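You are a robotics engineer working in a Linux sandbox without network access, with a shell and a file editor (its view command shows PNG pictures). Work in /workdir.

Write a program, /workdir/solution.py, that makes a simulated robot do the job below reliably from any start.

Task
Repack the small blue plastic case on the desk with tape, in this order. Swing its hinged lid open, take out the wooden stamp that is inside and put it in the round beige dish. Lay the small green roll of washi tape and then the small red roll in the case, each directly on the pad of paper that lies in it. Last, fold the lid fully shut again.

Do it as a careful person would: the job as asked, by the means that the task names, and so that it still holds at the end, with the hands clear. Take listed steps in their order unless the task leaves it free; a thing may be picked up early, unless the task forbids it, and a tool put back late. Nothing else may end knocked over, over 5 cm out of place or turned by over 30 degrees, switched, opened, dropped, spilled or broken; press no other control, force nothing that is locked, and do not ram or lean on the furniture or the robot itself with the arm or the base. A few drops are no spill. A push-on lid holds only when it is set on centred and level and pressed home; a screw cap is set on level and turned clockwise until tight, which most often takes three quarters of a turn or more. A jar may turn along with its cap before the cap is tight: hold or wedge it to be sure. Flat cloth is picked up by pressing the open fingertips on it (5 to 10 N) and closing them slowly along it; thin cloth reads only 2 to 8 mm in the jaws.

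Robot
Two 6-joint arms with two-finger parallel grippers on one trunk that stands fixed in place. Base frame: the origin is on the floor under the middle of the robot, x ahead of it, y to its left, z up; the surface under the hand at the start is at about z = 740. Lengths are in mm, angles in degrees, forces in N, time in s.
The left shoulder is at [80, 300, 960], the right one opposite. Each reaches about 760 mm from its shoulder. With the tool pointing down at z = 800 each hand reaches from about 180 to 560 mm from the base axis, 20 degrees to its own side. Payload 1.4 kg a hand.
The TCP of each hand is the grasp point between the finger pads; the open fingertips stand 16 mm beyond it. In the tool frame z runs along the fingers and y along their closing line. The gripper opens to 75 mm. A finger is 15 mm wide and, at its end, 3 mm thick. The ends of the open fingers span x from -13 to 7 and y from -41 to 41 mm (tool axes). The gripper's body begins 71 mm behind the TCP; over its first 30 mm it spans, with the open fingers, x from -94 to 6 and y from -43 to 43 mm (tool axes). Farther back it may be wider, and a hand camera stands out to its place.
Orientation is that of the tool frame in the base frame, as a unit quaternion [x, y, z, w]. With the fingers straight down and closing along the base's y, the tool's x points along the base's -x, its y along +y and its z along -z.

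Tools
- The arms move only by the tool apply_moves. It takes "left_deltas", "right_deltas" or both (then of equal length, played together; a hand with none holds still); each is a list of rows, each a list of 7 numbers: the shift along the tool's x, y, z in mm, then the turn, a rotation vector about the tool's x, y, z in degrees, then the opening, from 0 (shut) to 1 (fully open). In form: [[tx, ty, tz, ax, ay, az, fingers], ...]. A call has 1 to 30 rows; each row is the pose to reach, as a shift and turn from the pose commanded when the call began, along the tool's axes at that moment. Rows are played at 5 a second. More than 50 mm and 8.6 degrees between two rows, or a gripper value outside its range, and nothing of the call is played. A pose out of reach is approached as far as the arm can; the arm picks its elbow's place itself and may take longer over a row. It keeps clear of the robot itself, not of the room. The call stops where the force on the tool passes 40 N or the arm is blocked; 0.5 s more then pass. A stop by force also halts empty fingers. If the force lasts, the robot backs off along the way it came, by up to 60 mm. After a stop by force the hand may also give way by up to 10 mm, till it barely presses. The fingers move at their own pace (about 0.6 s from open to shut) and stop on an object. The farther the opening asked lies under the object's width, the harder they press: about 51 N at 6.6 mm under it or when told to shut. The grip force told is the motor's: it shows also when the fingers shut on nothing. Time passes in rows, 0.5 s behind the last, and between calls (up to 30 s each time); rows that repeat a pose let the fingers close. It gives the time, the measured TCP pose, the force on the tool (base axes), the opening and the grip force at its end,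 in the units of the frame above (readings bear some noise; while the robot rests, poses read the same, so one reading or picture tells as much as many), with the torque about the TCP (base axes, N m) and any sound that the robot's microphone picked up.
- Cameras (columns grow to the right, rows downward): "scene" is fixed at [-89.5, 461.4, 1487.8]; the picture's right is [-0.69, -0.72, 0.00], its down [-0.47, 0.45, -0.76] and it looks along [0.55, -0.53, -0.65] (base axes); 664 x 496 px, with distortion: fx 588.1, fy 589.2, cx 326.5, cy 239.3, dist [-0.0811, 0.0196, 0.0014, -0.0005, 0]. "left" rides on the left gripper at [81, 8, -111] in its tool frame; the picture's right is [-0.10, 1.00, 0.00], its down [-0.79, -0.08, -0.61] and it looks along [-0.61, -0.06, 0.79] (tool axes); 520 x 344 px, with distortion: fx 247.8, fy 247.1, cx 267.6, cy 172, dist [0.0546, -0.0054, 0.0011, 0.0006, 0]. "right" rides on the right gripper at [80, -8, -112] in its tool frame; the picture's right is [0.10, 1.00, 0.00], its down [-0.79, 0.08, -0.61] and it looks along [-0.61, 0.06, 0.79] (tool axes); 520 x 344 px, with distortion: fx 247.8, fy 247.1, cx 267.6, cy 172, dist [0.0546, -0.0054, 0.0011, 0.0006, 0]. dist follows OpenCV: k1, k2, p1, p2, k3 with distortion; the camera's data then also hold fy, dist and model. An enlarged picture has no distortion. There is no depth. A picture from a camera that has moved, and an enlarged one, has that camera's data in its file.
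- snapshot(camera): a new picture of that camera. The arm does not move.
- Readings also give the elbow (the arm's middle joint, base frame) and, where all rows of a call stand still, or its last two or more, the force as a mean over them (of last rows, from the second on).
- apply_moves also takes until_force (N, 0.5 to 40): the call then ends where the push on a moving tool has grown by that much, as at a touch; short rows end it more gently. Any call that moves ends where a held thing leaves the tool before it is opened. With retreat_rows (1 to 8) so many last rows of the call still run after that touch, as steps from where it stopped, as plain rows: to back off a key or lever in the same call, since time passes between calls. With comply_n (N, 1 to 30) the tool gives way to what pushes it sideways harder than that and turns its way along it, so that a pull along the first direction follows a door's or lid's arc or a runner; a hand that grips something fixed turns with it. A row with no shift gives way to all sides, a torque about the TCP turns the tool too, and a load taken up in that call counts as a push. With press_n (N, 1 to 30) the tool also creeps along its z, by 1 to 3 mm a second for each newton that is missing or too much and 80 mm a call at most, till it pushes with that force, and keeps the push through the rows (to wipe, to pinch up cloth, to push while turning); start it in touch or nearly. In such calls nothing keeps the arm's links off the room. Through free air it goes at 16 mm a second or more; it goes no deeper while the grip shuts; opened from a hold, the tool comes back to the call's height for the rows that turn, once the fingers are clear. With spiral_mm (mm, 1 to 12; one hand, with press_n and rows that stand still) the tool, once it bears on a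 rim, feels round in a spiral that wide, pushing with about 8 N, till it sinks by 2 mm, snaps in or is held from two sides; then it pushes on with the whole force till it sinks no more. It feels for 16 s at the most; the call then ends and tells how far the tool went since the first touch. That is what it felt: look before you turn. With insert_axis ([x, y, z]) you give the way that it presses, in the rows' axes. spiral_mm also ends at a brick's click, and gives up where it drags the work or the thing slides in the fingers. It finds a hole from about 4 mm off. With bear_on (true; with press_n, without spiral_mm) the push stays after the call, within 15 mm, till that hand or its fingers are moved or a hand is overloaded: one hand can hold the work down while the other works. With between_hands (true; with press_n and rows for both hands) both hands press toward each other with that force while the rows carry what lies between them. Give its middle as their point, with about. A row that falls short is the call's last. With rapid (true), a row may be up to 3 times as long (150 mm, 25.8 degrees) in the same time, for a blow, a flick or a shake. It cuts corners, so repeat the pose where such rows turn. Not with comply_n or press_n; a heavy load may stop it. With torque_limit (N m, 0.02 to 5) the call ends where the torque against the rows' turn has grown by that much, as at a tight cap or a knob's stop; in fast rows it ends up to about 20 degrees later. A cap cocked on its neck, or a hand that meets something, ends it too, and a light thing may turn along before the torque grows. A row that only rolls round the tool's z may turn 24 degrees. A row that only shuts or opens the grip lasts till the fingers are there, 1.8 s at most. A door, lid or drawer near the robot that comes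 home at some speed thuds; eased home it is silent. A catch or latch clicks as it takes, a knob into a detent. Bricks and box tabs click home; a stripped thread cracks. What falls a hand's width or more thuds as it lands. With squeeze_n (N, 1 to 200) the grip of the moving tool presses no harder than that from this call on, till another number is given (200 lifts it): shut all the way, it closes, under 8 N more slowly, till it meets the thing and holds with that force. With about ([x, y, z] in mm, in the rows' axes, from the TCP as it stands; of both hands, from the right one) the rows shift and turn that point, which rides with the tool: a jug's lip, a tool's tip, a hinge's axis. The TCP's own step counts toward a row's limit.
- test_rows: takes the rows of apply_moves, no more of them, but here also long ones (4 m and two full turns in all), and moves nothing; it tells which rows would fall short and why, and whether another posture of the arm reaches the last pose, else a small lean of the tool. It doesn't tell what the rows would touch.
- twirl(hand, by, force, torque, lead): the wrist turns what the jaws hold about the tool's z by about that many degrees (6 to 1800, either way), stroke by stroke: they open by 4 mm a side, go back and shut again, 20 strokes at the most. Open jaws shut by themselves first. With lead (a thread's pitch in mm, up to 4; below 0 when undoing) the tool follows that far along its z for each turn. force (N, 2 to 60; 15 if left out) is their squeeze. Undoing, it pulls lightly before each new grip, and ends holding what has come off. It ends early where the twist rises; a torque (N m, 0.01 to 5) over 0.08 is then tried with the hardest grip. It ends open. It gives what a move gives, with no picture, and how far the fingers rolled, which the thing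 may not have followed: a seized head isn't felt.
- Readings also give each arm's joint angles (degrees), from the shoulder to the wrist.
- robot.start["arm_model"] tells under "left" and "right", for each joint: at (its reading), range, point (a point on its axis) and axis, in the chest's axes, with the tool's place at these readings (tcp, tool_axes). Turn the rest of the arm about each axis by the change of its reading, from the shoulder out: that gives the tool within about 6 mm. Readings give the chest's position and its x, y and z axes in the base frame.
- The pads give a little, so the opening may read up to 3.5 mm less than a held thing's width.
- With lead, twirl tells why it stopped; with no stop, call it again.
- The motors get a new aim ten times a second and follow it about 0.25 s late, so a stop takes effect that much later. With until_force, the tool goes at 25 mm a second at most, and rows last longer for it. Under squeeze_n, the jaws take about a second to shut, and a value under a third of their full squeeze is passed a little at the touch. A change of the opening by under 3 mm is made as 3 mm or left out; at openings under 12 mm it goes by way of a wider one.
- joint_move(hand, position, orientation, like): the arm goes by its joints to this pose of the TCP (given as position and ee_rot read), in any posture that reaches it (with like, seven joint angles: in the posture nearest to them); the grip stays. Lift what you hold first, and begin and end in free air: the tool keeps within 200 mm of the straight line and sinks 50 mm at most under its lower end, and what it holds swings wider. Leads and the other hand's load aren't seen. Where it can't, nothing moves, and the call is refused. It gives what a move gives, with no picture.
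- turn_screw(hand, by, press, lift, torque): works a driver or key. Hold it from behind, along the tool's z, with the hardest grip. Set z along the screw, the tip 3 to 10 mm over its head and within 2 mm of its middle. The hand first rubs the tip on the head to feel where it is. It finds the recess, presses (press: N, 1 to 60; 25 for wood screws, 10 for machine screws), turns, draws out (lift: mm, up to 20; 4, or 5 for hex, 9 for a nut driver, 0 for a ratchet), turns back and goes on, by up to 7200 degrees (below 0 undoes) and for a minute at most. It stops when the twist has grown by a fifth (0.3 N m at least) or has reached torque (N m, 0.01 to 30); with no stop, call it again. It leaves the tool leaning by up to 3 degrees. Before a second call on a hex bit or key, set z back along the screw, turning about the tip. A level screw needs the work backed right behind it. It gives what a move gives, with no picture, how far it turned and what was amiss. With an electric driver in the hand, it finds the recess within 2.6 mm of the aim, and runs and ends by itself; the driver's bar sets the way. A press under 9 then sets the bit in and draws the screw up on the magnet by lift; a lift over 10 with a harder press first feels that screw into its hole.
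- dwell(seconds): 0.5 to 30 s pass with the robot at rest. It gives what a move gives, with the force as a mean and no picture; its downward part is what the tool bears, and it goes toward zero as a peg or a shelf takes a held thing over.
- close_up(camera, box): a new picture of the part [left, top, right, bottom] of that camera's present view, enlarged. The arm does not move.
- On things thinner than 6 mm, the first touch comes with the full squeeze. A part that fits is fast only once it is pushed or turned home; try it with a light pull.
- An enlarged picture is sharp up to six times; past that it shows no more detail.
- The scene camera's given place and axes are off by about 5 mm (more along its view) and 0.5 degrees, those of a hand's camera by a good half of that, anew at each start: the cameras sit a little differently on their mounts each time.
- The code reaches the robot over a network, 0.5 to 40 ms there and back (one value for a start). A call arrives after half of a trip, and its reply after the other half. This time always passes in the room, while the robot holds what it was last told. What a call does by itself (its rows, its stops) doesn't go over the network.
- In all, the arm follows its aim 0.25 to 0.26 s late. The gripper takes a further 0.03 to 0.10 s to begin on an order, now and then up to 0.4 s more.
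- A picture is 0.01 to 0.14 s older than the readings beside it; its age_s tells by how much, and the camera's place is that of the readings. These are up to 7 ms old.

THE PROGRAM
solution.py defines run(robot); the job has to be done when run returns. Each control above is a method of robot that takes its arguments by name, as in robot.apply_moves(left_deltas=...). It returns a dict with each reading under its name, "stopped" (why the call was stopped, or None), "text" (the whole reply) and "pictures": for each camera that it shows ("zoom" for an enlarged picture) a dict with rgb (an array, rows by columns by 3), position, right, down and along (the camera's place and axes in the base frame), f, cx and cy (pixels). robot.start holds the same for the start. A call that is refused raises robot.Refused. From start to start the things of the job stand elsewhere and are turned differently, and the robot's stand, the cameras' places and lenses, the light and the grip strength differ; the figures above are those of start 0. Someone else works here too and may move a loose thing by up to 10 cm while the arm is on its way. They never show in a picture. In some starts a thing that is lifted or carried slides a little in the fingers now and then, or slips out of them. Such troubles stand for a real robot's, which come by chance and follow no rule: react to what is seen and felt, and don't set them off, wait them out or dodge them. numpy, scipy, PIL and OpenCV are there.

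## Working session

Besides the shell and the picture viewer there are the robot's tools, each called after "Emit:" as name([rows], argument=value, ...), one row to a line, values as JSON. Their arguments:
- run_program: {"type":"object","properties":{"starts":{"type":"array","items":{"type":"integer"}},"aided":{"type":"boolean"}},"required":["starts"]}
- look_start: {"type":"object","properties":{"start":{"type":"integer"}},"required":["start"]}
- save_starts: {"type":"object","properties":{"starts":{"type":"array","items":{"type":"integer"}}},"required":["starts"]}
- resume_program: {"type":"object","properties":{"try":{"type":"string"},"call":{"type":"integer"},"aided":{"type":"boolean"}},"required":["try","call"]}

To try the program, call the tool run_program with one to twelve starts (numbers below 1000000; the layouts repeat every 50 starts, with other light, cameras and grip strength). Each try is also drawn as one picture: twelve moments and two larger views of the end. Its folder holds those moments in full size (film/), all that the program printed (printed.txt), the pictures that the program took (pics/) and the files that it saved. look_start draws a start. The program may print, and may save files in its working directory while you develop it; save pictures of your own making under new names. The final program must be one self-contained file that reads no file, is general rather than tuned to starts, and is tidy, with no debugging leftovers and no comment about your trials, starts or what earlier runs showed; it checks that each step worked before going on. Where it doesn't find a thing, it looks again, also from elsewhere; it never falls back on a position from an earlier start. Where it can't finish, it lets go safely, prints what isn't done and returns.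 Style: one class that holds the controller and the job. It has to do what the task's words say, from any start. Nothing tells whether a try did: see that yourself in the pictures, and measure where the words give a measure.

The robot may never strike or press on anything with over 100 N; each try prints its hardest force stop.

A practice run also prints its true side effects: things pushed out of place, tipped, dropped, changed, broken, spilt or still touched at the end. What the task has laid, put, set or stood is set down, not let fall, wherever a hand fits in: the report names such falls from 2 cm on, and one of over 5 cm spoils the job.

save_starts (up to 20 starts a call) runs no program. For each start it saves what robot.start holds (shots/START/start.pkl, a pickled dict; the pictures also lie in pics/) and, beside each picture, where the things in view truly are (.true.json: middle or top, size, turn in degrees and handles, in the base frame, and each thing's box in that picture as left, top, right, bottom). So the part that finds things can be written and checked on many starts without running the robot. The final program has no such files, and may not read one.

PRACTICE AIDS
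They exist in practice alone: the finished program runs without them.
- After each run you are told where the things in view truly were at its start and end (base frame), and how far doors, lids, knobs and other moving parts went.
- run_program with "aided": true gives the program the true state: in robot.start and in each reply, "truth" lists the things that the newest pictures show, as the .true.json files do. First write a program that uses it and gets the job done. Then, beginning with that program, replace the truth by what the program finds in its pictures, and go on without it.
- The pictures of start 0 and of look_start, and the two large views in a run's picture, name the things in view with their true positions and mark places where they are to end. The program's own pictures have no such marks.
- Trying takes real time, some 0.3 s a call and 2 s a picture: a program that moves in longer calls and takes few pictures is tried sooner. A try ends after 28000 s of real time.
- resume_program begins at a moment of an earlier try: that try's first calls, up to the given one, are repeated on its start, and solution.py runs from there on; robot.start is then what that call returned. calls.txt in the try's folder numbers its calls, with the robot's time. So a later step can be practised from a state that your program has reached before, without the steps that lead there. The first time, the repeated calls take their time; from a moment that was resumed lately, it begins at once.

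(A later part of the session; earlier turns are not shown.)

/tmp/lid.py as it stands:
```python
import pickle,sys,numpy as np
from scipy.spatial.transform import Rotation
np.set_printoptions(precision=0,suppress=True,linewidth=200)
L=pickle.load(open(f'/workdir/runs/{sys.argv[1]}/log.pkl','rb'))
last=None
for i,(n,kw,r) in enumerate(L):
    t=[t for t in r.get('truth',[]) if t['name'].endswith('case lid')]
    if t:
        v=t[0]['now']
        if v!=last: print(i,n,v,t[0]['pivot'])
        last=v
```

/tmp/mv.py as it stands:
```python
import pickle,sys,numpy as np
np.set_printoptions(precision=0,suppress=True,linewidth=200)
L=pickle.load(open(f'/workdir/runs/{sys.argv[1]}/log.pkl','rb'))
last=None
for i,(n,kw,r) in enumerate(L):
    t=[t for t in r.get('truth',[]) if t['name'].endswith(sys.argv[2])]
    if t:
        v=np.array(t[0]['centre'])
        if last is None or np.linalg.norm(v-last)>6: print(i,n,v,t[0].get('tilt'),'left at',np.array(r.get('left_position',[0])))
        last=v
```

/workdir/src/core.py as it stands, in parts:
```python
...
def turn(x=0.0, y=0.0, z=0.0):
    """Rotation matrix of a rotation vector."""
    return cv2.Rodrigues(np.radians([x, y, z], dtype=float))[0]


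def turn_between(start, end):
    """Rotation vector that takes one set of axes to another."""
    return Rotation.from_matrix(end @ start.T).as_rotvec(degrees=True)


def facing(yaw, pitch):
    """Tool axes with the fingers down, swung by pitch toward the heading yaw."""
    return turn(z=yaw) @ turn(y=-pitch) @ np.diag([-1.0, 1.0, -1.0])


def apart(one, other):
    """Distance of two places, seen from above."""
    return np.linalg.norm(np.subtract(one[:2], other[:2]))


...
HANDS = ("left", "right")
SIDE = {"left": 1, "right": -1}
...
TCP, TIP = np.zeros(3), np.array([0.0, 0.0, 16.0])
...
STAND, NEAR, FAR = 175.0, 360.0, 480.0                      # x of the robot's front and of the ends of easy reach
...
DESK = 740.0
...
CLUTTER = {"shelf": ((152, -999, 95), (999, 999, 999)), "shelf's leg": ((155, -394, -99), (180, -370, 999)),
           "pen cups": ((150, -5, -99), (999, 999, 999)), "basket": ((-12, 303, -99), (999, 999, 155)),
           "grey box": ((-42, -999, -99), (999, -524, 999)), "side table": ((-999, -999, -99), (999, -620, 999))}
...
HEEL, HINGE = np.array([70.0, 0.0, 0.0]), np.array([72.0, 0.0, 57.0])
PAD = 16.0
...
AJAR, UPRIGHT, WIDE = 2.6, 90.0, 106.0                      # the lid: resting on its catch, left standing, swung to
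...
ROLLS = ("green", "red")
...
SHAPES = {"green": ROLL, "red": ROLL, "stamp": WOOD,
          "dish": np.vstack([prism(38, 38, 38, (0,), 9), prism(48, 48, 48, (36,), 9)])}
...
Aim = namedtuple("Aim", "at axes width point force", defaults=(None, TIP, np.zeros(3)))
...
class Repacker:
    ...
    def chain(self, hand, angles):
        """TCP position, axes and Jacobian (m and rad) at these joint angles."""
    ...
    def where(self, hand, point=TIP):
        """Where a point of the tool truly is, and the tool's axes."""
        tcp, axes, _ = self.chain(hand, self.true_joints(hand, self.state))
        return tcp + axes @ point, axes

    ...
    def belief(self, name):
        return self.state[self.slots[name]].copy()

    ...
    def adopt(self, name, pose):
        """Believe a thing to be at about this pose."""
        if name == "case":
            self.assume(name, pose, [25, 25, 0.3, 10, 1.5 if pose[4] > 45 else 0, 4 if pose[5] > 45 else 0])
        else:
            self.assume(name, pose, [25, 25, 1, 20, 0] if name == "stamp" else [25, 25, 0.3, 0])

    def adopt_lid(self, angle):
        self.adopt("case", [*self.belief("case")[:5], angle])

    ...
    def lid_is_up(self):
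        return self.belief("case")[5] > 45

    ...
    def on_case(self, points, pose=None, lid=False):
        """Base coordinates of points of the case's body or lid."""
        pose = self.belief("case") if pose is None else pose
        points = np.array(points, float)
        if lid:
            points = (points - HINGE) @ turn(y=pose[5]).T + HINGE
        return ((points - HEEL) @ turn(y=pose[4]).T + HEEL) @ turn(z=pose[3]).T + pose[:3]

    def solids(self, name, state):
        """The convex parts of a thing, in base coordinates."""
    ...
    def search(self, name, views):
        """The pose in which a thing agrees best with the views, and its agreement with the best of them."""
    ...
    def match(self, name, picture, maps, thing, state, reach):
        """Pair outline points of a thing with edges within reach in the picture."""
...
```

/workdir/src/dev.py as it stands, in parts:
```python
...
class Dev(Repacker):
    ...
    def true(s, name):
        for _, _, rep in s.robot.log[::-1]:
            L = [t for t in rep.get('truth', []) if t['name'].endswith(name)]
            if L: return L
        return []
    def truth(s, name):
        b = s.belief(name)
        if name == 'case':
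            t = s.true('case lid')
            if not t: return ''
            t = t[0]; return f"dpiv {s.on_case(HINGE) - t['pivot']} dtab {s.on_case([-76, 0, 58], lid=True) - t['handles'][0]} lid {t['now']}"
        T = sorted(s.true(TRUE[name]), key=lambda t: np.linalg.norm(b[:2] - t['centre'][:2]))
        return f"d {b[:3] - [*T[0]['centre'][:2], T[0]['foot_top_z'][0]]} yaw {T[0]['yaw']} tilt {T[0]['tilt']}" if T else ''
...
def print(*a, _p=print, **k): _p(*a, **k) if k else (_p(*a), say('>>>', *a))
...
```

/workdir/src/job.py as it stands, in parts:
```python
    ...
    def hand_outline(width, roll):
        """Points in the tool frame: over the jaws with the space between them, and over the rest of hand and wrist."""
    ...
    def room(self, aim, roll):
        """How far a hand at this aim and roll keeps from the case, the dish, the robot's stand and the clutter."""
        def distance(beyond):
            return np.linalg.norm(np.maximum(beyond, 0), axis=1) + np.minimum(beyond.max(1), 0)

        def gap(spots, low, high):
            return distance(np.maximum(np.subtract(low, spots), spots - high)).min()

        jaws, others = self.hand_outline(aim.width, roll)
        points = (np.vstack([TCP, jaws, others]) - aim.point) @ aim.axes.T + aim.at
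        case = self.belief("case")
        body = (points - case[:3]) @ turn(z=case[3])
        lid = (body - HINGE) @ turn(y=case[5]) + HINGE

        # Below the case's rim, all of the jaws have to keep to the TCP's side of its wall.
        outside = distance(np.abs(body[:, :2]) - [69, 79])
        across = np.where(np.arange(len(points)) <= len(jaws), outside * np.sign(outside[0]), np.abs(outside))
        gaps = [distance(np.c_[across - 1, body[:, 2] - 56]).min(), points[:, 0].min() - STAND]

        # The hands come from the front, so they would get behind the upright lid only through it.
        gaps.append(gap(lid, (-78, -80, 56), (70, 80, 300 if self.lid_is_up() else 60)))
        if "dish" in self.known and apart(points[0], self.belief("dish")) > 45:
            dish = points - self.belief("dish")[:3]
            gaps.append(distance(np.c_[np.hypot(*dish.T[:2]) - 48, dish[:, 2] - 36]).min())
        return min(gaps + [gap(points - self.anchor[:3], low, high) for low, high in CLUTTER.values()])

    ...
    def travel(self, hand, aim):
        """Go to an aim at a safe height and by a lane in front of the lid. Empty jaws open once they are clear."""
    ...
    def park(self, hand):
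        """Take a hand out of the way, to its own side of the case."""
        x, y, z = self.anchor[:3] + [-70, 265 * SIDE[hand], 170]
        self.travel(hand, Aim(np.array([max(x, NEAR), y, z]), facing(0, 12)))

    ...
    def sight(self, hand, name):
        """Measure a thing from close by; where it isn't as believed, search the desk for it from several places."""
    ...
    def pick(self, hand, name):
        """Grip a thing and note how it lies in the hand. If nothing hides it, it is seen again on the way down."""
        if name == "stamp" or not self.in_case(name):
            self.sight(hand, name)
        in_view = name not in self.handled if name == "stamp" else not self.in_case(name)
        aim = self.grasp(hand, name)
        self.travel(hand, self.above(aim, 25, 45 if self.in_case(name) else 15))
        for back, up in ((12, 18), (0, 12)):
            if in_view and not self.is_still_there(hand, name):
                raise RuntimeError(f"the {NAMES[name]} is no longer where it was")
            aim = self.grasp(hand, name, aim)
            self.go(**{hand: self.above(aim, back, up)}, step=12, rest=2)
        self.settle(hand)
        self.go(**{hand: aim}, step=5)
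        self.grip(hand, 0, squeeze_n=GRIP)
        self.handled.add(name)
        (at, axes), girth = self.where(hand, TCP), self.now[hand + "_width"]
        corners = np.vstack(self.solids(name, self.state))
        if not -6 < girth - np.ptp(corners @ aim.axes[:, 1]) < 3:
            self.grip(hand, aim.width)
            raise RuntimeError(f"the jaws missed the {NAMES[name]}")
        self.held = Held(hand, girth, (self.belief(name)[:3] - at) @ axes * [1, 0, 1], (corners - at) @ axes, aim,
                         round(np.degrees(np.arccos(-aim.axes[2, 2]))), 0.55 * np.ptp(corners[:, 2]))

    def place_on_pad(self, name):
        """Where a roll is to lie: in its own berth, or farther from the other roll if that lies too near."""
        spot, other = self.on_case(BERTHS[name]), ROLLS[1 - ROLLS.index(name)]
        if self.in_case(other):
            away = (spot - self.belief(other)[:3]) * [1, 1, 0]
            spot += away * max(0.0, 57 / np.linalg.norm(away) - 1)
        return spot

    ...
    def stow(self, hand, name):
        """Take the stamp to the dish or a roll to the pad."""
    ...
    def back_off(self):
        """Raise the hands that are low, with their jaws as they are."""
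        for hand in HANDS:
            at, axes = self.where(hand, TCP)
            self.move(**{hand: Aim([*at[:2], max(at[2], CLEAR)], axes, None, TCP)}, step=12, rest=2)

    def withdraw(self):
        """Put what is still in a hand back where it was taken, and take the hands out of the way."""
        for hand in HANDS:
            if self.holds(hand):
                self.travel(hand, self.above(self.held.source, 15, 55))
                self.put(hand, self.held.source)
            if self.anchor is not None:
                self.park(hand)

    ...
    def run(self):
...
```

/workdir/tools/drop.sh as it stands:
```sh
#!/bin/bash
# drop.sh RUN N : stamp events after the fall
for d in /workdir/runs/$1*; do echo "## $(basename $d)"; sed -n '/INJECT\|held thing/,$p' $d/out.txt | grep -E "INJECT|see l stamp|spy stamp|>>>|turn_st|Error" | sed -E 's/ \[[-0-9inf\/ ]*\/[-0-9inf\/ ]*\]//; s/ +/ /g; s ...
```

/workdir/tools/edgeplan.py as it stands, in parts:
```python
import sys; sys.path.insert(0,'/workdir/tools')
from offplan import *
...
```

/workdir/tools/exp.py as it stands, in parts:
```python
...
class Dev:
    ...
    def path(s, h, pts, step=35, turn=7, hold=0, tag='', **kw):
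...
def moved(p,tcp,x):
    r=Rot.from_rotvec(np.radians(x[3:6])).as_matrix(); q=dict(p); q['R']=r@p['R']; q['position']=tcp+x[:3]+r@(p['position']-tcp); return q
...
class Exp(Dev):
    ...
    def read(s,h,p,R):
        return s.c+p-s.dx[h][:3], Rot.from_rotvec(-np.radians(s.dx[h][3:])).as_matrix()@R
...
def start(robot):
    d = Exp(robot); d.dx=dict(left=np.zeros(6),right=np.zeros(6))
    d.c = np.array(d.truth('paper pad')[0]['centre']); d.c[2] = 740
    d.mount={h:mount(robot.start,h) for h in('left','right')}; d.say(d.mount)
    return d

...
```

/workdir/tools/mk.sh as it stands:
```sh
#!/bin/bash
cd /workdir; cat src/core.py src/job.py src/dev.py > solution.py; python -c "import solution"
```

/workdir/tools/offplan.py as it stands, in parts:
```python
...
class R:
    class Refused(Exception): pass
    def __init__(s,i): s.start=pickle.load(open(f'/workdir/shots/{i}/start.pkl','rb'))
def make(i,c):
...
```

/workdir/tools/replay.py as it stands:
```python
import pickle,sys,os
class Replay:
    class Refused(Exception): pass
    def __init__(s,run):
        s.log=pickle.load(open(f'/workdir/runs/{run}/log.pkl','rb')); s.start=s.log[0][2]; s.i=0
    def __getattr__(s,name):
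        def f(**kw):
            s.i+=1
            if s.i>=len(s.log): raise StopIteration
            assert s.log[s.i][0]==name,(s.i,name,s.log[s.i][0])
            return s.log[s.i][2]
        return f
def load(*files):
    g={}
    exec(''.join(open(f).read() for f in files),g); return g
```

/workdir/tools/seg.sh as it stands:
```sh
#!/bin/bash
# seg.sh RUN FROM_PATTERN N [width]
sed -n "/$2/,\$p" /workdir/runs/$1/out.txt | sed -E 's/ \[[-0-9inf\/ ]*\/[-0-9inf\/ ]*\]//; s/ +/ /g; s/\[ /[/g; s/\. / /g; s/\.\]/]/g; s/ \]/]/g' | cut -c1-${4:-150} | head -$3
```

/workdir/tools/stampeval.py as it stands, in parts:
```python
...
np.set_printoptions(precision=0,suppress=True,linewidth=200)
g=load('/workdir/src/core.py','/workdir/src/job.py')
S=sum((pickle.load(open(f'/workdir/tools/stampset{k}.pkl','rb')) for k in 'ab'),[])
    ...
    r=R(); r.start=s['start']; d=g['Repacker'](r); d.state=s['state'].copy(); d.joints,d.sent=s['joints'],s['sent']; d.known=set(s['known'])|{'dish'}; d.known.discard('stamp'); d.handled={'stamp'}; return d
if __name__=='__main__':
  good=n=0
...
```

```bash
cd /workdir && sed -i 's/(70, 80, 300 if self.lid_is_up() else 60)/(70, 80, 300)/' src/job.py && cat > tools/layouts.py <<'E'
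import json,pickle,numpy as np
out=[]
for i in range(50):
    T=[t for c in ('scene','left','right') for t in json.load(open(f'/workdir/shots/{i}/pics/000_{c}.true.json'))['things']]
    def get(n):
        r=[]
        for t in T:
            c=t.get('centre') or t.get('middle')
            if t['name'].endswith(n) and not any(np.hypot(c[0]-q[0],c[1]-q[1])<5 for q in r): r.append(c[:2])
        return r
    c=get('paper pad') or get('project case') or [np.add(get('case lid')[0],[1,0]).tolist()]
    out.append((i,c[0],get('sorting dish'),get('washi tape')))
    if len(out[-1][2])!=1 or len(out[-1][3])!=2: print(out[-1])
pickle.dump(out,open('/workdir/tools/layouts50.pkl','wb'))
E
python tools/layouts.py
cat > tools/dry.py <<'E'
"""Kinematic dry run: perfect arm, perfect vision. Reports aims missed by the joint limits and close passes."""
import sys,pickle; sys.path.insert(0,'/workdir/tools')
from replay import load
import numpy as np
np.set_printoptions(precision=0,suppress=True,linewidth=200)
g=load('/workdir/src/core.py','/workdir/src/job.py'); globals().update({k:v for k,v in g.items() if not k.startswith('__')})
class R:
    class Refused(Exception): pass
    def __init__(s,i): s.start=pickle.load(open(f'/workdir/shots/{i}/start.pkl','rb'))
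def sd(b): return np.linalg.norm(np.maximum(b,0),axis=1)+np.minimum(b.max(1),0)
def box(p,lo,hi): return sd(np.maximum(np.subtract(lo,p),p-hi)).min()
class Dry(Repacker):
    def __init__(s,i,truth,rng=None,moved=None):
        s.truth=truth; s.notes={}; s.phase=['']; s.moved=moved or {}
        super().__init__(R(i)); s.now=dict(s.now)
        if rng is not None:
            for h in HANDS: s.state[s.slots[h][:6]]=rng.normal(0,1.5,6)
    def find_mount(s,h): pass
    def note(s,key,v):
        k=(s.phase[-1],key)
        if v<s.notes.get(k,1e9): s.notes[k]=v
    def true_joints(s,h,state): return s.joints[h]+state[s.slots[h][:6]]
    def command(s,h,a): return a-s.state[s.slots[h][:6]]
    def reach(s,h,tcp,axes,a):
        r=super().reach(h,tcp,axes,a); at,sp,_=s.chain(h,r)
        s.note('miss',-np.linalg.norm(at-tcp)); s.note('lean',-np.linalg.norm(turn_between(sp,axes))); s.note('jump',-np.abs(r-a).max()); return r
    def play(s,rows,**o):
        for row in rows:
            for h,(a,w) in row.items():
                old=s.joints[h]; s.sent[h]=a.copy()
                for part in (0.33,0.67,1):
                    s.joints[h]=old+(a-old)*part; s.check(h,w)
                s.now[h+'_width']=s.girth if w==0 and getattr(s,'girth',0) else w
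                s.now[h+'_force']=[0,0,20]
        s.now['text']='click'; return True
    def check(s,h,w):
        if s.anchor is None: return
        at,ax=s.where(h,TCP); w=w or getattr(s,'girth',0)
        P=np.vstack(s.hand_outline(w,s.true_joints(h,s.state)[5]))@ax.T+at
        c=s.belief('case'); ph=s.phase[-1].split()[0] if s.phase[-1] else ''
        s.note('desk',P[:,2].min()-DESK+4); s.note('stand',P[:,0].min()-STAND)
        for n,(lo,hi) in CLUTTER.items(): s.note(n,box(P-s.anchor[:3],lo,hi))
        if ph in('stow','park','withdraw','look_in'):
            B=(P-c[:3])@turn(z=c[3]); Lp=(B-HINGE)@turn(y=c[5])+HINGE
            if s.lid_is_up(): s.note('lid',box(Lp,(-78,-80,52),(70,80,64))+4)
            s.note('wall',sd(np.c_[np.abs(sd(np.abs(B[:,:2])-[69,79]))-1,B[:,2]-56]).min())
        if not(s.phase[-1]=='stow stamp'):
            D=P-s.truth['dish'][:3]; s.note('dish',sd(np.c_[np.hypot(*D.T[:2])-48,D[:,2]-36]).min())
        for r in ROLLS:
            if s.phase[-1]!='stow '+r and r not in s.handled:
                D=P-s.truth[r][:3]; s.note(r,sd(np.c_[np.hypot(*D.T[:2])-24,D[:,2]-15]).min())
    def see(s,cam,n):
        if n=='case':
            if n not in s.known: s.adopt(n,s.truth[n])
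        else:
            if n=='stamp' and n not in s.handled: s.truth[n]=np.r_[s.on_case([41,0,PAD]),0,0]
            s.adopt(n,s.truth[n])
        return True
    def spy(s,n): return s.see('',n)
    def is_still_there(s,h,n):
        if n in s.moved: s.truth[n]=s.moved.pop(n)
        return super().is_still_there(h,n)
    def look_in(s,h):
        s.travel(h, Aim(s.on_case([-55, 25 * SIDE[h], 135]), facing(s.belief('case')[3] - 25 * SIDE[h], 14))); return s.lid_is_up()
    def grip(s,h,w,**o):
        s.girth=(36 if s.phase[-1]=='stow stamp' else 47) if w==0 else 0
        if w==0 and s.phase[-1]=='stow stamp': s.girth=np.ptp(np.vstack(s.solids('stamp',s.state))@s.where(h)[1][:,1])
        super().grip(h,w,**o)
    def pry(s,*a): super().pry(*a); s.adopt_lid(AJAR)
    def press_lid(s,h): super().press_lid(h); s.adopt_lid(0)
    def is_stowed(s,h,n):
        if n=='stamp': s.sight(h,'dish')
        else: s.look_in(h); s.truth[n]=np.r_[s.place_on_pad(n),0]; s.see('',n)
        return True
    def attempt(s,w,step):
        for k in range(3):
            try: step(); return True
            except RuntimeError as e:
                if 'no longer' not in str(e): s.notes[(w,str(e))]=-99; return False
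                s.back_off()
def phased(n):
    f=getattr(Dry,n)
    def w(s,*a,**k):
        s.phase.append(n+(' '+a[1] if n=='stow' else ''))
        try: return f(s,*a,**k)
        finally: s.phase.pop()
    setattr(Dry,n,w)
for n in 'survey stand_case pry lay_case raise_lid lower_lid press_lid park stow withdraw'.split(): phased(n)
g['print']=lambda *a:None
LIM=dict(miss=-2,lean=-3,jump=-16,lid=8,wall=3,desk=2)
def show(tag,d):
    bad=[f'{p}:{k} {v:.0f}' for (p,k),v in d.notes.items() if v<LIM.get(k,4)]
    if bad: print(tag,' | '.join(bad),flush=True)
def layout(i):
    _,c,dish,rolls=pickle.load(open('/workdir/tools/layouts50.pkl','rb'))[i]
    dish=dish or [[c[0]-60,c[1]+250]]; rolls=(rolls+[[c[0]-60,c[1]-200],[c[0]+60,c[1]-260]])[:2]; rolls.sort()
    return dict(case=np.r_[c,740,0,0,0.],dish=np.r_[dish[0],740,0.],green=np.r_[rolls[0],740,0.],red=np.r_[rolls[1],740,0.])
if __name__=='__main__':
    for i in eval(sys.argv[1]):
        T=layout(i); d=Dry(i,T); d.run(); show(f"{i} {T['case'][:2]}",d)
E
time python tools/dry.py "[42,48,0,4]"
```

```text
42 [510.  20.] stand_case:dish 1 | pry:jump -18 | raise_lid:stand -13 | :stand 0 | lower_lid:stand 0
48 [510.  20.] pry:jump -18 | raise_lid:stand -13 | :stand 0 | stow red:shelf -2 | lower_lid:stand 0
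0 [410.  20.] survey:stand -33 | survey:basket -9 | raise_lid:stand -80 | :stand -68 | lower_lid:stand -68
real	0m24.337s
user	0m23.795s
sys	0m0.129s
```

```bash
cd /workdir && python - <<'E'
p='tools/dry.py'; s=open(p).read()
s=s.replace("if v<LIM.get(k,4)]","if v<LIM.get(k,4) and not (k=='stand' and p in('survey','raise_lid','lower_lid','')) and (p,k)!=('survey','basket')]").replace("jump=-16","jump=-22")
s=s.replace("d=Dry(i,T); d.run()","d=Dry(i,T,np.random.default_rng(i)); d.run()")
open(p,'w').write(s)
E
export OMP_NUM_THREADS=1 OPENBLAS_NUM_THREADS=1; (python tools/dry.py "range(0,25)" > /tmp/d1.txt 2>&1 &) ; python tools/dry.py "range(25,50)" > /tmp/d2.txt 2>&1; sleep 8; cat /tmp/d1.txt /tmp/d2.txt
```

```text
3 [460.  20.] stand_case:dish 1
6 [510. -30.] stand_case:dish -3
17 [460. -30.] stand_case:dish 1
41 [460.  20.] stand_case:dish 4
42 [510.  20.] stand_case:dish 1
45 [410.  20.] stow stamp:stand 1
48 [510.  20.] stow red:shelf -2
```

```bash
cd /workdir && cat > tools/dry2.py <<'E'
import sys; sys.path.insert(0,'/workdir/tools')
from dry import *
def trial(seed,verbose=False):
    rng=np.random.default_rng(seed); i=seed%50; T=layout(i); name=rng.choice(['green','red','red','dish'])
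    c=T['case'].copy(); c[0]=np.clip(480,c[0]-30,c[0]-5)-3; rad=48 if name=='dish' else 24
    while True:
        a=rng.uniform(0,6.283); p=T[name]+np.r_[np.cos(a),np.sin(a),0,0]*rng.uniform(50,100)
        if p[0]<T['case'][0]-138+rad or box(np.array([[*(p[:2]-c[:2]),0]]),(-70,-80,-9),(72,80,9))<rad+8: continue
        if name=='dish' and p[1]-c[1]>355-rad and p[0]-T['case'][0]>-12-rad: continue
        if name=='dish' and p[0]-T['case'][0]>150-rad: continue
        if all(apart(p,T[o])>56 for o in ROLLS if o!=name): break
    d=Dry(i,T,rng,{name:p}); d.anchor=T['case'].copy(); d.adopt('case',[*c[:5],90])
    for n in('dish',*ROLLS): d.spy(n)
    for h in HANDS: d.park(h)
    d.notes={}
    d.attempt(name,lambda:d.stow('left','stamp') if name=='dish' else d.stow('right',name))
    show(f"{seed} {T['case'][:2]} {name} at {p[:2]-c[:2]}",d)
    return d
if __name__=='__main__':
    for seed in eval(sys.argv[1]): trial(seed)
E
export OMP_NUM_THREADS=1 OPENBLAS_NUM_THREADS=1; (python tools/dry2.py "range(0,100)" > /tmp/d1.txt 2>&1 &) ; time python tools/dry2.py "range(100,200)" > /tmp/d2.txt 2>&1; sleep 15; cat /tmp/d1.txt /tmp/d2.txt | sed -E 's/ +/ /g; s/\. / /g; s/\.\]/]/g; s/stow (red|green|stamp)://g' | cut -c1-150
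```

```text
16 [460 -30] red at [ -57 -271] green -4
19 [510 20] red at [ 198 -232] red:there is no room to reach in -99
24 [510 20] red at [ -27 -210] green -4
25 [460 20] red at [ 165 -250] red:there is no room to reach in -99
27 [510 70] green at [ -19 -194] red -5
32 [460 70] dish at [ 31 287] basket -12
41 [460 20] red at [ 106 -209] green 2
45 [410 20] dish at [-51 236] stand 1
46 [460 -30] red at [ 129 -150] green -0
56 [510 -30] red at [ 175 -166] shelf -0
68 [460 70] red at [ 151 -282] shelf -1
75 [460 20] red at [ 152 -182] shelf -2
76 [460 -30] red at [ 160 -283] shelf -10
83 [510 70] red at [ 213 -352] red:there is no room to reach in -99
84 [460 70] red at [ 144 -198] green -4
91 [460 20] red at [ 177 -202] red:there is no room to reach in -99
92 [510 20] red at [ 164 -200] green -9
95 [410 20] red at [ 169 -396] red:there is no room to reach in -99
98 [510 20] red at [ 171 -179] shelf 4
111 [460 20] red at [ 149 -217] shelf 1
112 [460 70] green at [ 38 -317] red -3
118 [460 70] red at [ 162 -238] shelf -12
120 [510 20] red at [ 203 -306] red:there is no room to reach in -99
130 [460 70] red at [ 168 -250] red:there is no room to reach in -99
141 [460 20] red at [ 150 -154] shelf -0
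144 [410 -30] red at [ 164 -199] shelf -14
150 [410 20] red at [ 201 -304] red:there is no room to reach in -99
166 [460 -30] dish at [ 65 267] basket -4
168 [460 70] red at [ 191 -192] red:there is no room to reach in -99
176 [460 -30] green at [ 97 -108] shelf 2 | lid 5 | wall -1
190 [510 -30] red at [ 180 -213] shelf -5
195 [410 20] red at [ 194 -319] red:there is no room to reach in -99
real	2m14.251s
user	2m10.747s
sys	0m0.083s
```

```bash
cd /workdir && cat > /tmp/moves.py <<'E'
import pickle,glob,numpy as np,os
np.set_printoptions(precision=0,suppress=True,linewidth=200)
seen=set()
for f in sorted(glob.glob('/workdir/runs/*/log.pkl')):
    run=f.split('/')[-2]
    if int(run[:3])<38: continue
    try: L=pickle.load(open(f,'rb'))
    except Exception: continue
    T0=L[0][2].get('truth')
    if not T0: continue
    c=[t for t in T0 if t['name'].endswith('paper pad')]
    if not c: continue
    c=np.array(c[0]['centre'][:2]); st=run.split('start')[1]
    for name in ('washi tape','sorting dish'):
        known=[np.array(t['centre'][:2]) for t in T0 if t['name']==name]
        if len(known)<(2 if name[0]=='w' else 1): continue
        for i,(n,kw,r) in enumerate(L):
            for t in r.get('truth',[]):
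                if t['name']==name and t['foot_top_z'][0]<742:
                    p=np.array(t['centre'][:2])
                    if min(np.linalg.norm(p-k) for k in known)>25:
                        if (st,name) not in seen: print(run,i,name,[k-c for k in known],'->',p-c)
                        seen.add((st,name)); known.append(p)
    del L
E
timeout 550 python /tmp/moves.py 2>&1 | sed -E 's/array//g; s/ +/ /g; s/\.//g' | cut -c1-130
```

```text
042_start8 117 washi tape [([ -37, -224]), ([ 63, -381])] -> [ 51 -263]
044_start17 100 washi tape [([ 24, -139]), ([ 81, -370])] -> [ -53 -165]
044_start26 143 washi tape [([ 31, -185]), ([ 68, -275])] -> [ 54 -198]
045_start53 135 washi tape [([ -50, -253]), ([ 29, -187])] -> [ 30 -124]
045_start58 120 washi tape [([ -37, -224]), ([ 63, -381])] -> [ 67 -461]
046_start59 111 sorting dish [([-63, 210])] -> [-31 210]
047_start59 104 washi tape [([ 50, -170]), ([ -44, -177])] -> [ 113 -145]
047_start69 98 washi tape [([ -40, -207]), ([ 108, -203])] -> [ 23 -168]
047_start70 126 washi tape [([ -61, -141]), ([ 111, -328])] -> [ 103 -403]
048_start72 118 washi tape [([ -85, -276]), ([ 36, -140])] -> [ -50 -176]
048_start78 120 washi tape [([ 46, -163]), ([ 71, -365])] -> [ 131 -363]
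049_start79 99 sorting dish [([ 15, 189])] -> [ 47 184]
050_start106 103 washi tape [([ 44, -176]), ([-100, -239])] -> [ 114 -145]
050_start108 144 washi tape [([ -37, -224]), ([ 63, -381])] -> [ 40 -453]
064_start34 102 washi tape [([ -51, -238]), ([ 65, -147])] -> [-101 -258]
064_start89 76 sorting dish [([ 4, 180])] -> [-19 247]
```

```bash
cd /workdir && python - <<'E'
p='src/job.py'; s=open(p).read()
old=s[s.index('        if "dish" in self.known and apart(points[0]'):s.index('        return min(gaps + [gap(points')]
new='''        for name in self.known & {"dish", *ROLLS} - self.handled:
            (radius, _, height), near = SHAPES[name].max(0), points - self.belief(name)[:3]
            if np.hypot(*near[0, :2]) > radius - 3:
                gaps.append(distance(np.c_[np.hypot(*near.T[:2]) - radius, near[:, 2] - height]).min())
'''
s=s.replace(old,new)
s=s.replace('"""How far a hand at this aim and roll keeps from the case, the dish, the robot\'s stand and the clutter."""','"""How far a hand at this aim and wrist roll keeps from the things that it isn\'t meant for."""')
open(p,'w').write(s)
E
sed -n 17,42p src/job.py; sed -i "s/if name=='dish' and p\[0\]-T\['case'\]\[0\]>150-rad: continue/if p[0]-T['case'][0]>160-rad: continue/; s/    d.notes={}/    d.notes={}; d.handled|={'green'} if name=='red' else set()/" tools/dry2.py
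export OMP_NUM_THREADS=1 OPENBLAS_NUM_THREADS=1; (python tools/dry2.py "range(0,120)" > /tmp/d1.txt 2>&1 &) ; python tools/dry2.py "range(120,240)" > /tmp/d2.txt 2>&1; sleep 15; cat /tmp/d1.txt /tmp/d2.txt | sed -E 's/ +/ /g; s/\. / /g; s/\.\]/]/g; s/stow (red|green|stamp)://g' | cut -c1-150
```

```text
    def room(self, aim, roll):
        """How far a hand at this aim and wrist roll keeps from the things that it isn't meant for."""
        def distance(beyond):
            return np.linalg.norm(np.maximum(beyond, 0), axis=1) + np.minimum(beyond.max(1), 0)

        def gap(spots, low, high):
            return distance(np.maximum(np.subtract(low, spots), spots - high)).min()

        jaws, others = self.hand_outline(aim.width, roll)
        points = (np.vstack([TCP, jaws, others]) - aim.point) @ aim.axes.T + aim.at
        case = self.belief("case")
        body = (points - case[:3]) @ turn(z=case[3])
        lid = (body - HINGE) @ turn(y=case[5]) + HINGE

        # Below the case's rim, all of the jaws have to keep to the TCP's side of its wall.
        outside = distance(np.abs(body[:, :2]) - [69, 79])
        across = np.where(np.arange(len(points)) <= len(jaws), outside * np.sign(outside[0]), np.abs(outside))
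        gaps = [distance(np.c_[across - 1, body[:, 2] - 56]).min(), points[:, 0].min() - STAND]

        # The hands come from the front, so they would get behind the upright lid only through it.
        gaps.append(gap(lid, (-78, -80, 56), (70, 80, 300)))
        for name in self.known & {"dish", *ROLLS} - self.handled:
            (radius, _, height), near = SHAPES[name].max(0), points - self.belief(name)[:3]
            if np.hypot(*near[0, :2]) > radius - 3:
                gaps.append(distance(np.c_[np.hypot(*near.T[:2]) - radius, near[:, 2] - height]).min())
        return min(gaps + [gap(points - self.anchor[:3], low, high) for low, high in CLUTTER.values()])
32 [460 70] dish at [ 31 287] basket -12
45 [410 20] dish at [-51 236] stand 1
98 [510 20] red at [125 -83] red:there is no room to reach in -99
118 [460 70] red at [ 119 -139] shelf 2
141 [460 20] red at [132 -83] red:there is no room to reach in -99
166 [460 -30] dish at [ 65 267] basket -4
176 [460 -30] green at [ 97 -108] shelf 2 | lid 5 | wall -1
206 [510 -30] red at [ 149 -118] red:there is no room to reach in -99
225 [460 20] dish at [-18 295] basket 3
```

```bash
cd /workdir && tools/mk.sh
```

```text
(no output)
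```

Emit:
run_program(starts=[42,48,92,98], aided=true)

```text
start 42: the program ran to its end; ended at 319 s after 164 calls; force stops 0; side effects: none; picture: runs/069_start42/film.png
truly, at the start (base frame, mm): autumn leaves project case lid middle [509.0, 20.0, 798.0], turned to -0.0 degrees (shut 0.0, open 170.0); rubber stamp middle [510.0, 20.0, 771.0], turned -180.0 degrees; sorting dish middle [431.0, 181.0, 758.0], turned -37.0 degrees; washi tape middle [473.0, -147.0, 747.0], turned 92.0 degrees; paper pad middle [510.0, 20.0, 750.0], turned -90.0 degrees; washi tape middle [581.0, -211.0, 747.0], turned 119.0 degrees; class card middle [450.0, -380.0, 741.0], turned -180.0 degrees; sequin packet middle [586.0, 435.0, 875.0], turned 179.0 degrees; sequin packet middle [582.0, 437.0, 846.0], turned 180.0 degrees; sequin packet middle [586.0, 436.0, 817.0], turned 178.0 degrees; sequin packet middle [581.0, 443.0, 788.0], turned -179.0 degrees; basket middle [585.0, 440.0, 802.0], turned -90.0 degrees; sequin packet middle [582.0, 439.0, 759.0], turned -178.0 degrees; stapler arm middle [685.0, 289.0, 781.0], turned to -0.0 degrees (shut 0.0, open 9.0); stapler middle [685.0, 290.0, 756.0], turned -100.0 degrees; project case middle [510.0, 20.0, 768.0], turned -90.0 degrees
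truly, at the end (base frame, mm): autumn leaves project case lid middle [476.0, 22.0, 798.0], turned to -0.0 degrees (shut 0.0, open 170.0); rubber stamp middle [428.0, 181.0, 760.0], turned 160.0 degrees; sorting dish middle [431.0, 180.0, 758.0], turned -38.0 degrees; washi tape middle [461.0, 43.0, 763.0], turned 89.0 degrees; paper pad middle [487.0, 21.0, 750.0], turned -91.0 degrees; washi tape middle [501.0, -2.0, 763.0], turned 100.0 degrees; sequin packet middle [586.0, 435.0, 875.0], turned 179.0 degrees; sequin packet middle [582.0, 437.0, 846.0], turned 180.0 degrees; class card middle [450.0, -380.0, 741.0], turned -180.0 degrees; sequin packet middle [586.0, 436.0, 817.0], turned 178.0 degrees; basket middle [585.0, 440.0, 802.0], turned -90.0 degrees; sequin packet middle [581.0, 443.0, 788.0], turned -179.0 degrees; sequin packet middle [582.0, 439.0, 759.0], turned -178.0 degrees; gel pen middle [705.0, -159.0, 979.0], turned -31.0 degrees; coloured pencil middle [698.0, 164.0, 910.0], turned -176.0 degrees; stapler arm middle [685.0, 289.0, 781.0], turned to -0.0 degrees (shut 0.0, open 9.0)
truly, parts that move: autumn leaves project case lid turns from 0 (shut) to 170 (open) degrees: -0 at the start, -0 to 105.5 on the way, -0 at the end; stapler arm turns from 0 (shut) to 9 (open) degrees: -0 at the start, -0 to -0 on the way, -0 at the end
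The case is repacked and shut.

start 48: the program ran to its end; ended at 330 s after 163 calls; force stops 0; side effects: none; picture: runs/069_start48/film.png
truly, at the start (base frame, mm): autumn leaves project case lid middle [509.0, 20.0, 798.0], turned to -0.0 degrees (shut 0.0, open 170.0); rubber stamp middle [510.0, 20.0, 771.0], turned -180.0 degrees; sorting dish middle [479.0, 245.0, 758.0], turned 134.0 degrees; washi tape middle [425.0, -143.0, 747.0], turned 157.0 degrees; paper pad middle [510.0, 20.0, 750.0], turned -90.0 degrees; washi tape middle [616.0, -116.0, 747.0], turned 57.0 degrees; class card middle [450.0, -380.0, 741.0], turned -180.0 degrees; sequin packet middle [586.0, 435.0, 875.0], turned 179.0 degrees; sequin packet middle [582.0, 437.0, 846.0], turned 180.0 degrees; sequin packet middle [586.0, 436.0, 817.0], turned 178.0 degrees; sequin packet middle [581.0, 443.0, 788.0], turned -179.0 degrees; basket middle [585.0, 440.0, 802.0], turned -90.0 degrees; sequin packet middle [582.0, 439.0, 759.0], turned -178.0 degrees; stapler arm middle [685.0, 289.0, 781.0], turned to -0.0 degrees (shut 0.0, open 9.0); stapler middle [685.0, 290.0, 756.0], turned -100.0 degrees; project case middle [510.0, 20.0, 768.0], turned -90.0 degrees
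truly, at the end (base frame, mm): autumn leaves project case lid middle [476.0, 21.0, 798.0], turned to -0.0 degrees (shut 0.0, open 170.0); rubber stamp middle [476.0, 248.0, 760.0], turned -160.0 degrees; sorting dish middle [478.0, 246.0, 758.0], turned 135.0 degrees; washi tape middle [462.0, 44.0, 763.0], turned 159.0 degrees; paper pad middle [487.0, 21.0, 750.0], turned -91.0 degrees; washi tape middle [501.0, -1.0, 763.0], turned 7.0 degrees; sequin packet middle [586.0, 435.0, 875.0], turned 179.0 degrees; sequin packet middle [582.0, 437.0, 846.0], turned 180.0 degrees; class card middle [450.0, -380.0, 741.0], turned -180.0 degrees; basket middle [585.0, 440.0, 802.0], turned -90.0 degrees; coloured pencil middle [698.0, 164.0, 910.0], turned -176.0 degrees; stapler arm middle [685.0, 289.0, 781.0], turned to -0.0 degrees (shut 0.0, open 9.0); gel pen middle [705.0, -159.0, 979.0], turned -31.0 degrees; coloured pencil middle [696.0, 148.0, 910.0], turned -117.0 degrees; gel pen middle [720.0, -268.0, 1006.0], turned 180.0 degrees; gel pen middle [717.0, -190.0, 1006.0], turned -177.0 degrees
truly, parts that move: autumn leaves project case lid turns from 0 (shut) to 170 (open) degrees: -0 at the start, -0 to 107.4 on the way, -0 at the end; stapler arm turns from 0 (shut) to 9 (open) degrees: -0 at the start, -0 to -0 on the way, -0 at the end
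The case is repacked and shut.

start 92: the program ran to its end; ended at 378 s after 199 calls; force stops 0; side effects: none; picture: runs/069_start92/film.png
truly, at the start (base frame, mm): autumn leaves project case lid middle [509.0, 20.0, 798.0], turned to -0.0 degrees (shut 0.0, open 170.0); rubber stamp middle [510.0, 20.0, 771.0], turned -180.0 degrees; sorting dish middle [431.0, 181.0, 758.0], turned -37.0 degrees; washi tape middle [473.0, -147.0, 747.0], turned 92.0 degrees; paper pad middle [510.0, 20.0, 750.0], turned -90.0 degrees; washi tape middle [581.0, -211.0, 747.0], turned 119.0 degrees; class card middle [450.0, -380.0, 741.0], turned -180.0 degrees; sequin packet middle [586.0, 435.0, 875.0], turned 179.0 degrees; sequin packet middle [582.0, 437.0, 846.0], turned 180.0 degrees; sequin packet middle [586.0, 436.0, 817.0], turned 178.0 degrees; sequin packet middle [581.0, 443.0, 788.0], turned -179.0 degrees; basket middle [585.0, 440.0, 802.0], turned -90.0 degrees; sequin packet middle [582.0, 439.0, 759.0], turned -178.0 degrees; stapler arm middle [685.0, 289.0, 781.0], turned to -0.0 degrees (shut 0.0, open 9.0); stapler middle [685.0, 290.0, 756.0], turned -100.0 degrees; project case middle [510.0, 20.0, 768.0], turned -90.0 degrees
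truly, at the end (base frame, mm): autumn leaves project case lid middle [474.0, 23.0, 798.0], turned to -0.0 degrees (shut 0.0, open 170.0); rubber stamp middle [432.0, 182.0, 760.0], turned 160.0 degrees; sorting dish middle [432.0, 181.0, 758.0], turned -37.0 degrees; washi tape middle [460.0, 44.0, 763.0], turned 88.0 degrees; paper pad middle [485.0, 22.0, 750.0], turned -91.0 degrees; washi tape middle [499.0, 1.0, 763.0], turned 102.0 degrees; sequin packet middle [586.0, 435.0, 875.0], turned 179.0 degrees; class card middle [450.0, -380.0, 741.0], turned -180.0 degrees; sequin packet middle [582.0, 437.0, 846.0], turned 180.0 degrees; sequin packet middle [586.0, 436.0, 817.0], turned 178.0 degrees; basket middle [585.0, 440.0, 802.0], turned -90.0 degrees; sequin packet middle [581.0, 443.0, 788.0], turned -179.0 degrees; sequin packet middle [582.0, 439.0, 759.0], turned -178.0 degrees; gel pen middle [705.0, -159.0, 979.0], turned -31.0 degrees; coloured pencil middle [698.0, 164.0, 910.0], turned -176.0 degrees; stapler arm middle [685.0, 289.0, 781.0], turned to -0.0 degrees (shut 0.0, open 9.0)
truly, parts that move: autumn leaves project case lid turns from 0 (shut) to 170 (open) degrees: -0 at the start, -0 to 107.3 on the way, -0 at the end; stapler arm turns from 0 (shut) to 9 (open) degrees: -0 at the start, -0 to -0 on the way, -0 at the end
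Trying to put the stamp in the dish: stopped in row 5 (left hand): the held thing left the tool; the commanded pose is now the measured one
The case is repacked and shut.

start 98: the program ran to its end; ended at 328 s after 161 calls; force stops 0; side effects: none; picture: runs/069_start98/film.png
truly, at the start (base frame, mm): autumn leaves project case lid middle [509.0, 20.0, 798.0], turned to -0.0 degrees (shut 0.0, open 170.0); rubber stamp middle [510.0, 20.0, 771.0], turned -180.0 degrees; sorting dish middle [479.0, 245.0, 758.0], turned 134.0 degrees; washi tape middle [425.0, -143.0, 747.0], turned 157.0 degrees; paper pad middle [510.0, 20.0, 750.0], turned -90.0 degrees; washi tape middle [616.0, -116.0, 747.0], turned 57.0 degrees; class card middle [450.0, -380.0, 741.0], turned -180.0 degrees; sequin packet middle [586.0, 435.0, 875.0], turned 179.0 degrees; sequin packet middle [582.0, 437.0, 846.0], turned 180.0 degrees; sequin packet middle [586.0, 436.0, 817.0], turned 178.0 degrees; sequin packet middle [581.0, 443.0, 788.0], turned -179.0 degrees; basket middle [585.0, 440.0, 802.0], turned -90.0 degrees; sequin packet middle [582.0, 439.0, 759.0], turned -178.0 degrees; stapler arm middle [685.0, 289.0, 781.0], turned to -0.0 degrees (shut 0.0, open 9.0); stapler middle [685.0, 290.0, 756.0], turned -100.0 degrees; project case middle [510.0, 20.0, 768.0], turned -90.0 degrees
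truly, at the end (base frame, mm): autumn leaves project case lid middle [475.0, 22.0, 798.0], turned to -0.0 degrees (shut 0.0, open 170.0); rubber stamp middle [476.0, 248.0, 760.0], turned 170.0 degrees; sorting dish middle [481.0, 245.0, 758.0], turned 134.0 degrees; washi tape middle [461.0, 44.0, 763.0], turned 156.0 degrees; paper pad middle [487.0, 22.0, 750.0], turned -90.0 degrees; washi tape middle [503.0, 0.0, 763.0], turned 9.0 degrees; sequin packet middle [586.0, 435.0, 875.0], turned 179.0 degrees; class card middle [450.0, -380.0, 741.0], turned -180.0 degrees; basket middle [585.0, 440.0, 802.0], turned -90.0 degrees; coloured pencil middle [698.0, 164.0, 910.0], turned -176.0 degrees; stapler arm middle [685.0, 289.0, 781.0], turned to -0.0 degrees (shut 0.0, open 9.0); gel pen middle [705.0, -159.0, 979.0], turned -31.0 degrees; coloured pencil middle [696.0, 148.0, 910.0], turned -117.0 degrees; gel pen middle [720.0, -268.0, 1006.0], turned 180.0 degrees; gel pen middle [717.0, -190.0, 1006.0], turned -177.0 degrees; coloured pencil middle [712.0, 170.0, 910.0], turned 124.0 degrees
truly, parts that move: autumn leaves project case lid turns from 0 (shut) to 170 (open) degrees: -0 at the start, -0 to 106.9 on the way, -0 at the end; stapler arm turns from 0 (shut) to 9 (open) degrees: -0 at the start, -0 to -0 on the way, -0 at the end
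The case is repacked and shut.
```

```bash
cd /workdir && for r in 069_start42 069_start48 069_start92 069_start98; do echo "## $r"; tools/seg.sh $r "== pry" 22 118 | sed -n '/== pry/,/== lay_case/p' | grep -v "defl [7-9][0-9] \|defl 1[0-9][0-9] " | sed -E 's/ F \[.*\] w/ w/' | awk 'NR>2' | grep -E "see|w 5[0-9]"; python /tmp/lid.py $r | sed -n 2,7p | awk '{printf "%s:%s ",$1,$3}'; echo; done; tools/drop.sh 069_start92 12; python /tmp/mv.py 069_start92 stamp
```

```text
## 069_start42
 #32 52.5 l tcp [455.4 11.8 950.7] err [1.1 -1.6 4.5] defl 7 w 58.0 0.0
#33 see l case ok 0.60>0.58 [350.5 13.8 740 -0.6 90.1 -0] dpiv [11.5 -6.4 -0.1] dtab [11.7 -6.4 -0.1] lid -0.0
#35 see l case ok 0.62>0.60 [351.3 13.5 740 -0.3 90.1 -0] dpiv [12.3 -6.3 -0.1] dtab [12.6 -6.3 -0.1] lid -0.0
 #44 72.2 l tcp [455.2 14.1 939.8] err [-0.2 1.2 -6.4] defl 9 w 57.8 0.1
#45 see l case ok 0.55>0.64 [351.3 11.5 740 -0.6 90.1 2.6] dpiv [12.3 -8.8 -0.1] dtab [13.4 -8.8 -0.3] lid 2.6
 #46 76.3 l tcp [452.6 160 946.4] err [-0.6 1.5 -2.4] defl 5 w 57.8 0.0
41:0.1 42:2.6 43:2.8 44:2.6 62:6.6 63:14.5 
## 069_start48
 #32 52.8 l tcp [448.4 17.9 946.5] err [1.6 -0.4 0.3] defl 4 w 58.0 0.0
#33 see l case ok 0.61>0.59 [343.2 18.6 740 -0.5 90 -0] dpiv [3.2 -1.5 -0.1] dtab [3.3 -1.5 -0.1] lid -0.0
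#35 see l case ok 0.62>0.60 [344.2 18.5 740 -0.3 90.1 -0] dpiv [4.2 -1.2 -0.1] dtab [4.3 -1.2 -0.1] lid -0.0
 #47 75.6 l tcp [449.4 19.9 947.8] err [1.2 2 1.6] defl 4 w 58.0 0.1
#48 see l case ok 0.53>0.61 [342.9 17 740 -0.6 90.1 2.6] dpiv [2.9 -3.2 -0.1] dtab [3.8 -3.3 -0.3] lid 2.6
 #49 79.8 l tcp [443.3 165.6 947.5] err [-1.3 1.5 -1.3] defl 4 w 58.0 0.1
44:2.5 46:3.4 47:2.6 65:6.3 66:14.5 67:107.4 
## 069_start92
 #33 53.2 l tcp [452.6 10.7 950] err [0.9 -3.1 3.8] defl 6 w 58.1 0.0
#34 see l case ok 0.58>0.57 [348.6 15.6 740 -1.5 90 -0] dpiv [12.5 -6.7 0] dtab [12.4 -6.7 0] lid -0.0
#36 see l case ok 0.61>0.61 [349.7 14.9 740 -1.4 90 -0] dpiv [13.6 -7 0] dtab [13.6 -7.1 0] lid -0.0
 #48 75.7 l tcp [453.8 13.8 939.5] err [0.5 1.2 -6.7] defl 10 w 57.7 0.1
#49 see l case ok 0.63>0.64 [349.1 13.8 740 -1.7 90 -0] dpiv [13.1 -8.9 0] dtab [13 -8.9 0] lid -0.0
 #50 79.9 l tcp [452.8 159.8 946.4] err [-0.3 1 -2.5] defl 5 w 57.7 0.0
61:0.1 62:2.6 64:3.7 65:2.6 83:6.8 84:15.4 
## 069_start98
 #32 53.1 l tcp [444.9 16.4 947.7] err [-1.1 -2.3 1.5] defl 5 w 58.0 0.1
#33 see l case ok 0.62>0.62 [342.2 17.5 740 0.4 90.1 -0] dpiv [3.2 -1.7 -0.1] dtab [3.5 -1.7 -0.1] lid -0.0
#35 see l case ok 0.64>0.65 [343.1 17.2 740 0.6 90.1 -0] dpiv [4 -1.5 -0.1] dtab [4.4 -1.4 -0.1] lid -0.0
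 #47 75.8 l tcp [448.4 21.8 939.8] err [1.2 3.5 -6.4] defl 9 w 57.5 0.1
#48 see l case ok 0.55>0.64 [342.3 16.1 740 0.4 90.1 2.6] dpiv [2.3 -3.1 -0.1] dtab [3.4 -3 -0.4] lid 2.6
 #49 80.0 l tcp [441.2 165.8 947.6] err [-0.7 1 -1.2] defl 4 w 57.5 0.1
43:0.1 44:2.5 45:2.6 46:3.5 47:2.6 65:6.9 
## 069_start92
>>> : stopped in row 5 (left hand): the held thing left the tool; the commanded pose is now the measured one
#111 ok 0.95>0.91 [526 16 755 -2 0] d [11 -8 -0] yaw 178 tilt 0
>>> The case is repacked and shut.
0 start [510.  20. 771.] 0 left at [394. 302. 891.]
28 apply_moves [432.  20. 769.] 90 left at [442.  81. 893.]
74 apply_moves [479.  25. 782.] 37 left at [416.  88. 865.]
75 apply_moves [511.  23. 772.] 2 left at [438.  86. 809.]
119 apply_moves [423. 183. 824.] 2 left at [421. 187. 826.]
121 apply_moves [427. 182. 774.] 0 left at [425. 186. 776.]
122 apply_moves [436. 180. 779.] 2 left at [434. 184. 781.]
123 apply_moves [431. 182. 776.] 1 left at [430. 186. 778.]
124 apply_moves [433. 181. 770.] 1 left at [430. 185. 772.]
```

```bash
cd /workdir && mkdir -p keep/src_069 && cp src/core.py src/job.py keep/src_069/ && cat > tools/audit.py <<'E'
"""Per dev run: setbacks, large free-air errors, weak looks, lid drift while up, number of pries."""
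import sys,re,glob,numpy as np
for f in sorted(glob.glob(f'/workdir/runs/{sys.argv[1]}*/out.txt')):
    sec='';out=[];pries=0;lids=[];worst={}
    for l in open(f):
        if l.startswith('=='): sec=l.split()[1]; pries+=sec=='pry'
        m=re.match(r'  #(\d+) \S+ (\w) tcp \[(.*?)\] err \[(.*?)\] defl (\d+)',l)
        if m:
            e=np.array(m[4].split(),float)
            if np.linalg.norm(e)>11 and int(m[5])<25: out.append(f"#{m[1]}{m[2]} {sec} err{np.round(e).astype(int).tolist()}")
        if 'STOP' in l: out.append(l.split()[0]+' STOP')
        m=re.match(r'#(\d+) see (\w) (\w+) (\w+) (\S+)>(\S+)',l)
        if m and (m[4]=='FAIL' or float(m[6])<0.42): out.append(f'#{m[1]} {sec} see {m[3]} {m[4]} {m[6]}')
        m=re.search(r'lid (\S+)$',l)
        if m and float(m[1])>60: lids.append(float(m[1]))
        if l.startswith('>>> Trying'): out.append(l.split(':')[-1].strip()[:40] if 'held thing' not in l else 'slip')
    print(f.split('/')[-2],f'pries {pries} lid {min(lids or [0]):.0f}-{max(lids or [0]):.0f}','; '.join(out)[:400])
E
python tools/audit.py 064; python tools/audit.py 069
```

```text
Traceback (most recent call last):
  File "/workdir/tools/audit.py", line 15, in <module>
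    if m and float(m[1])>60: lids.append(float(m[1]))
             ~~~~~^^^^^^
ValueError: could not convert string to float: 'left'
Traceback (most recent call last):
  File "/workdir/tools/audit.py", line 15, in <module>
    if m and float(m[1])>60: lids.append(float(m[1]))
             ~~~~~^^^^^^
ValueError: could not convert string to float: 'left'
```

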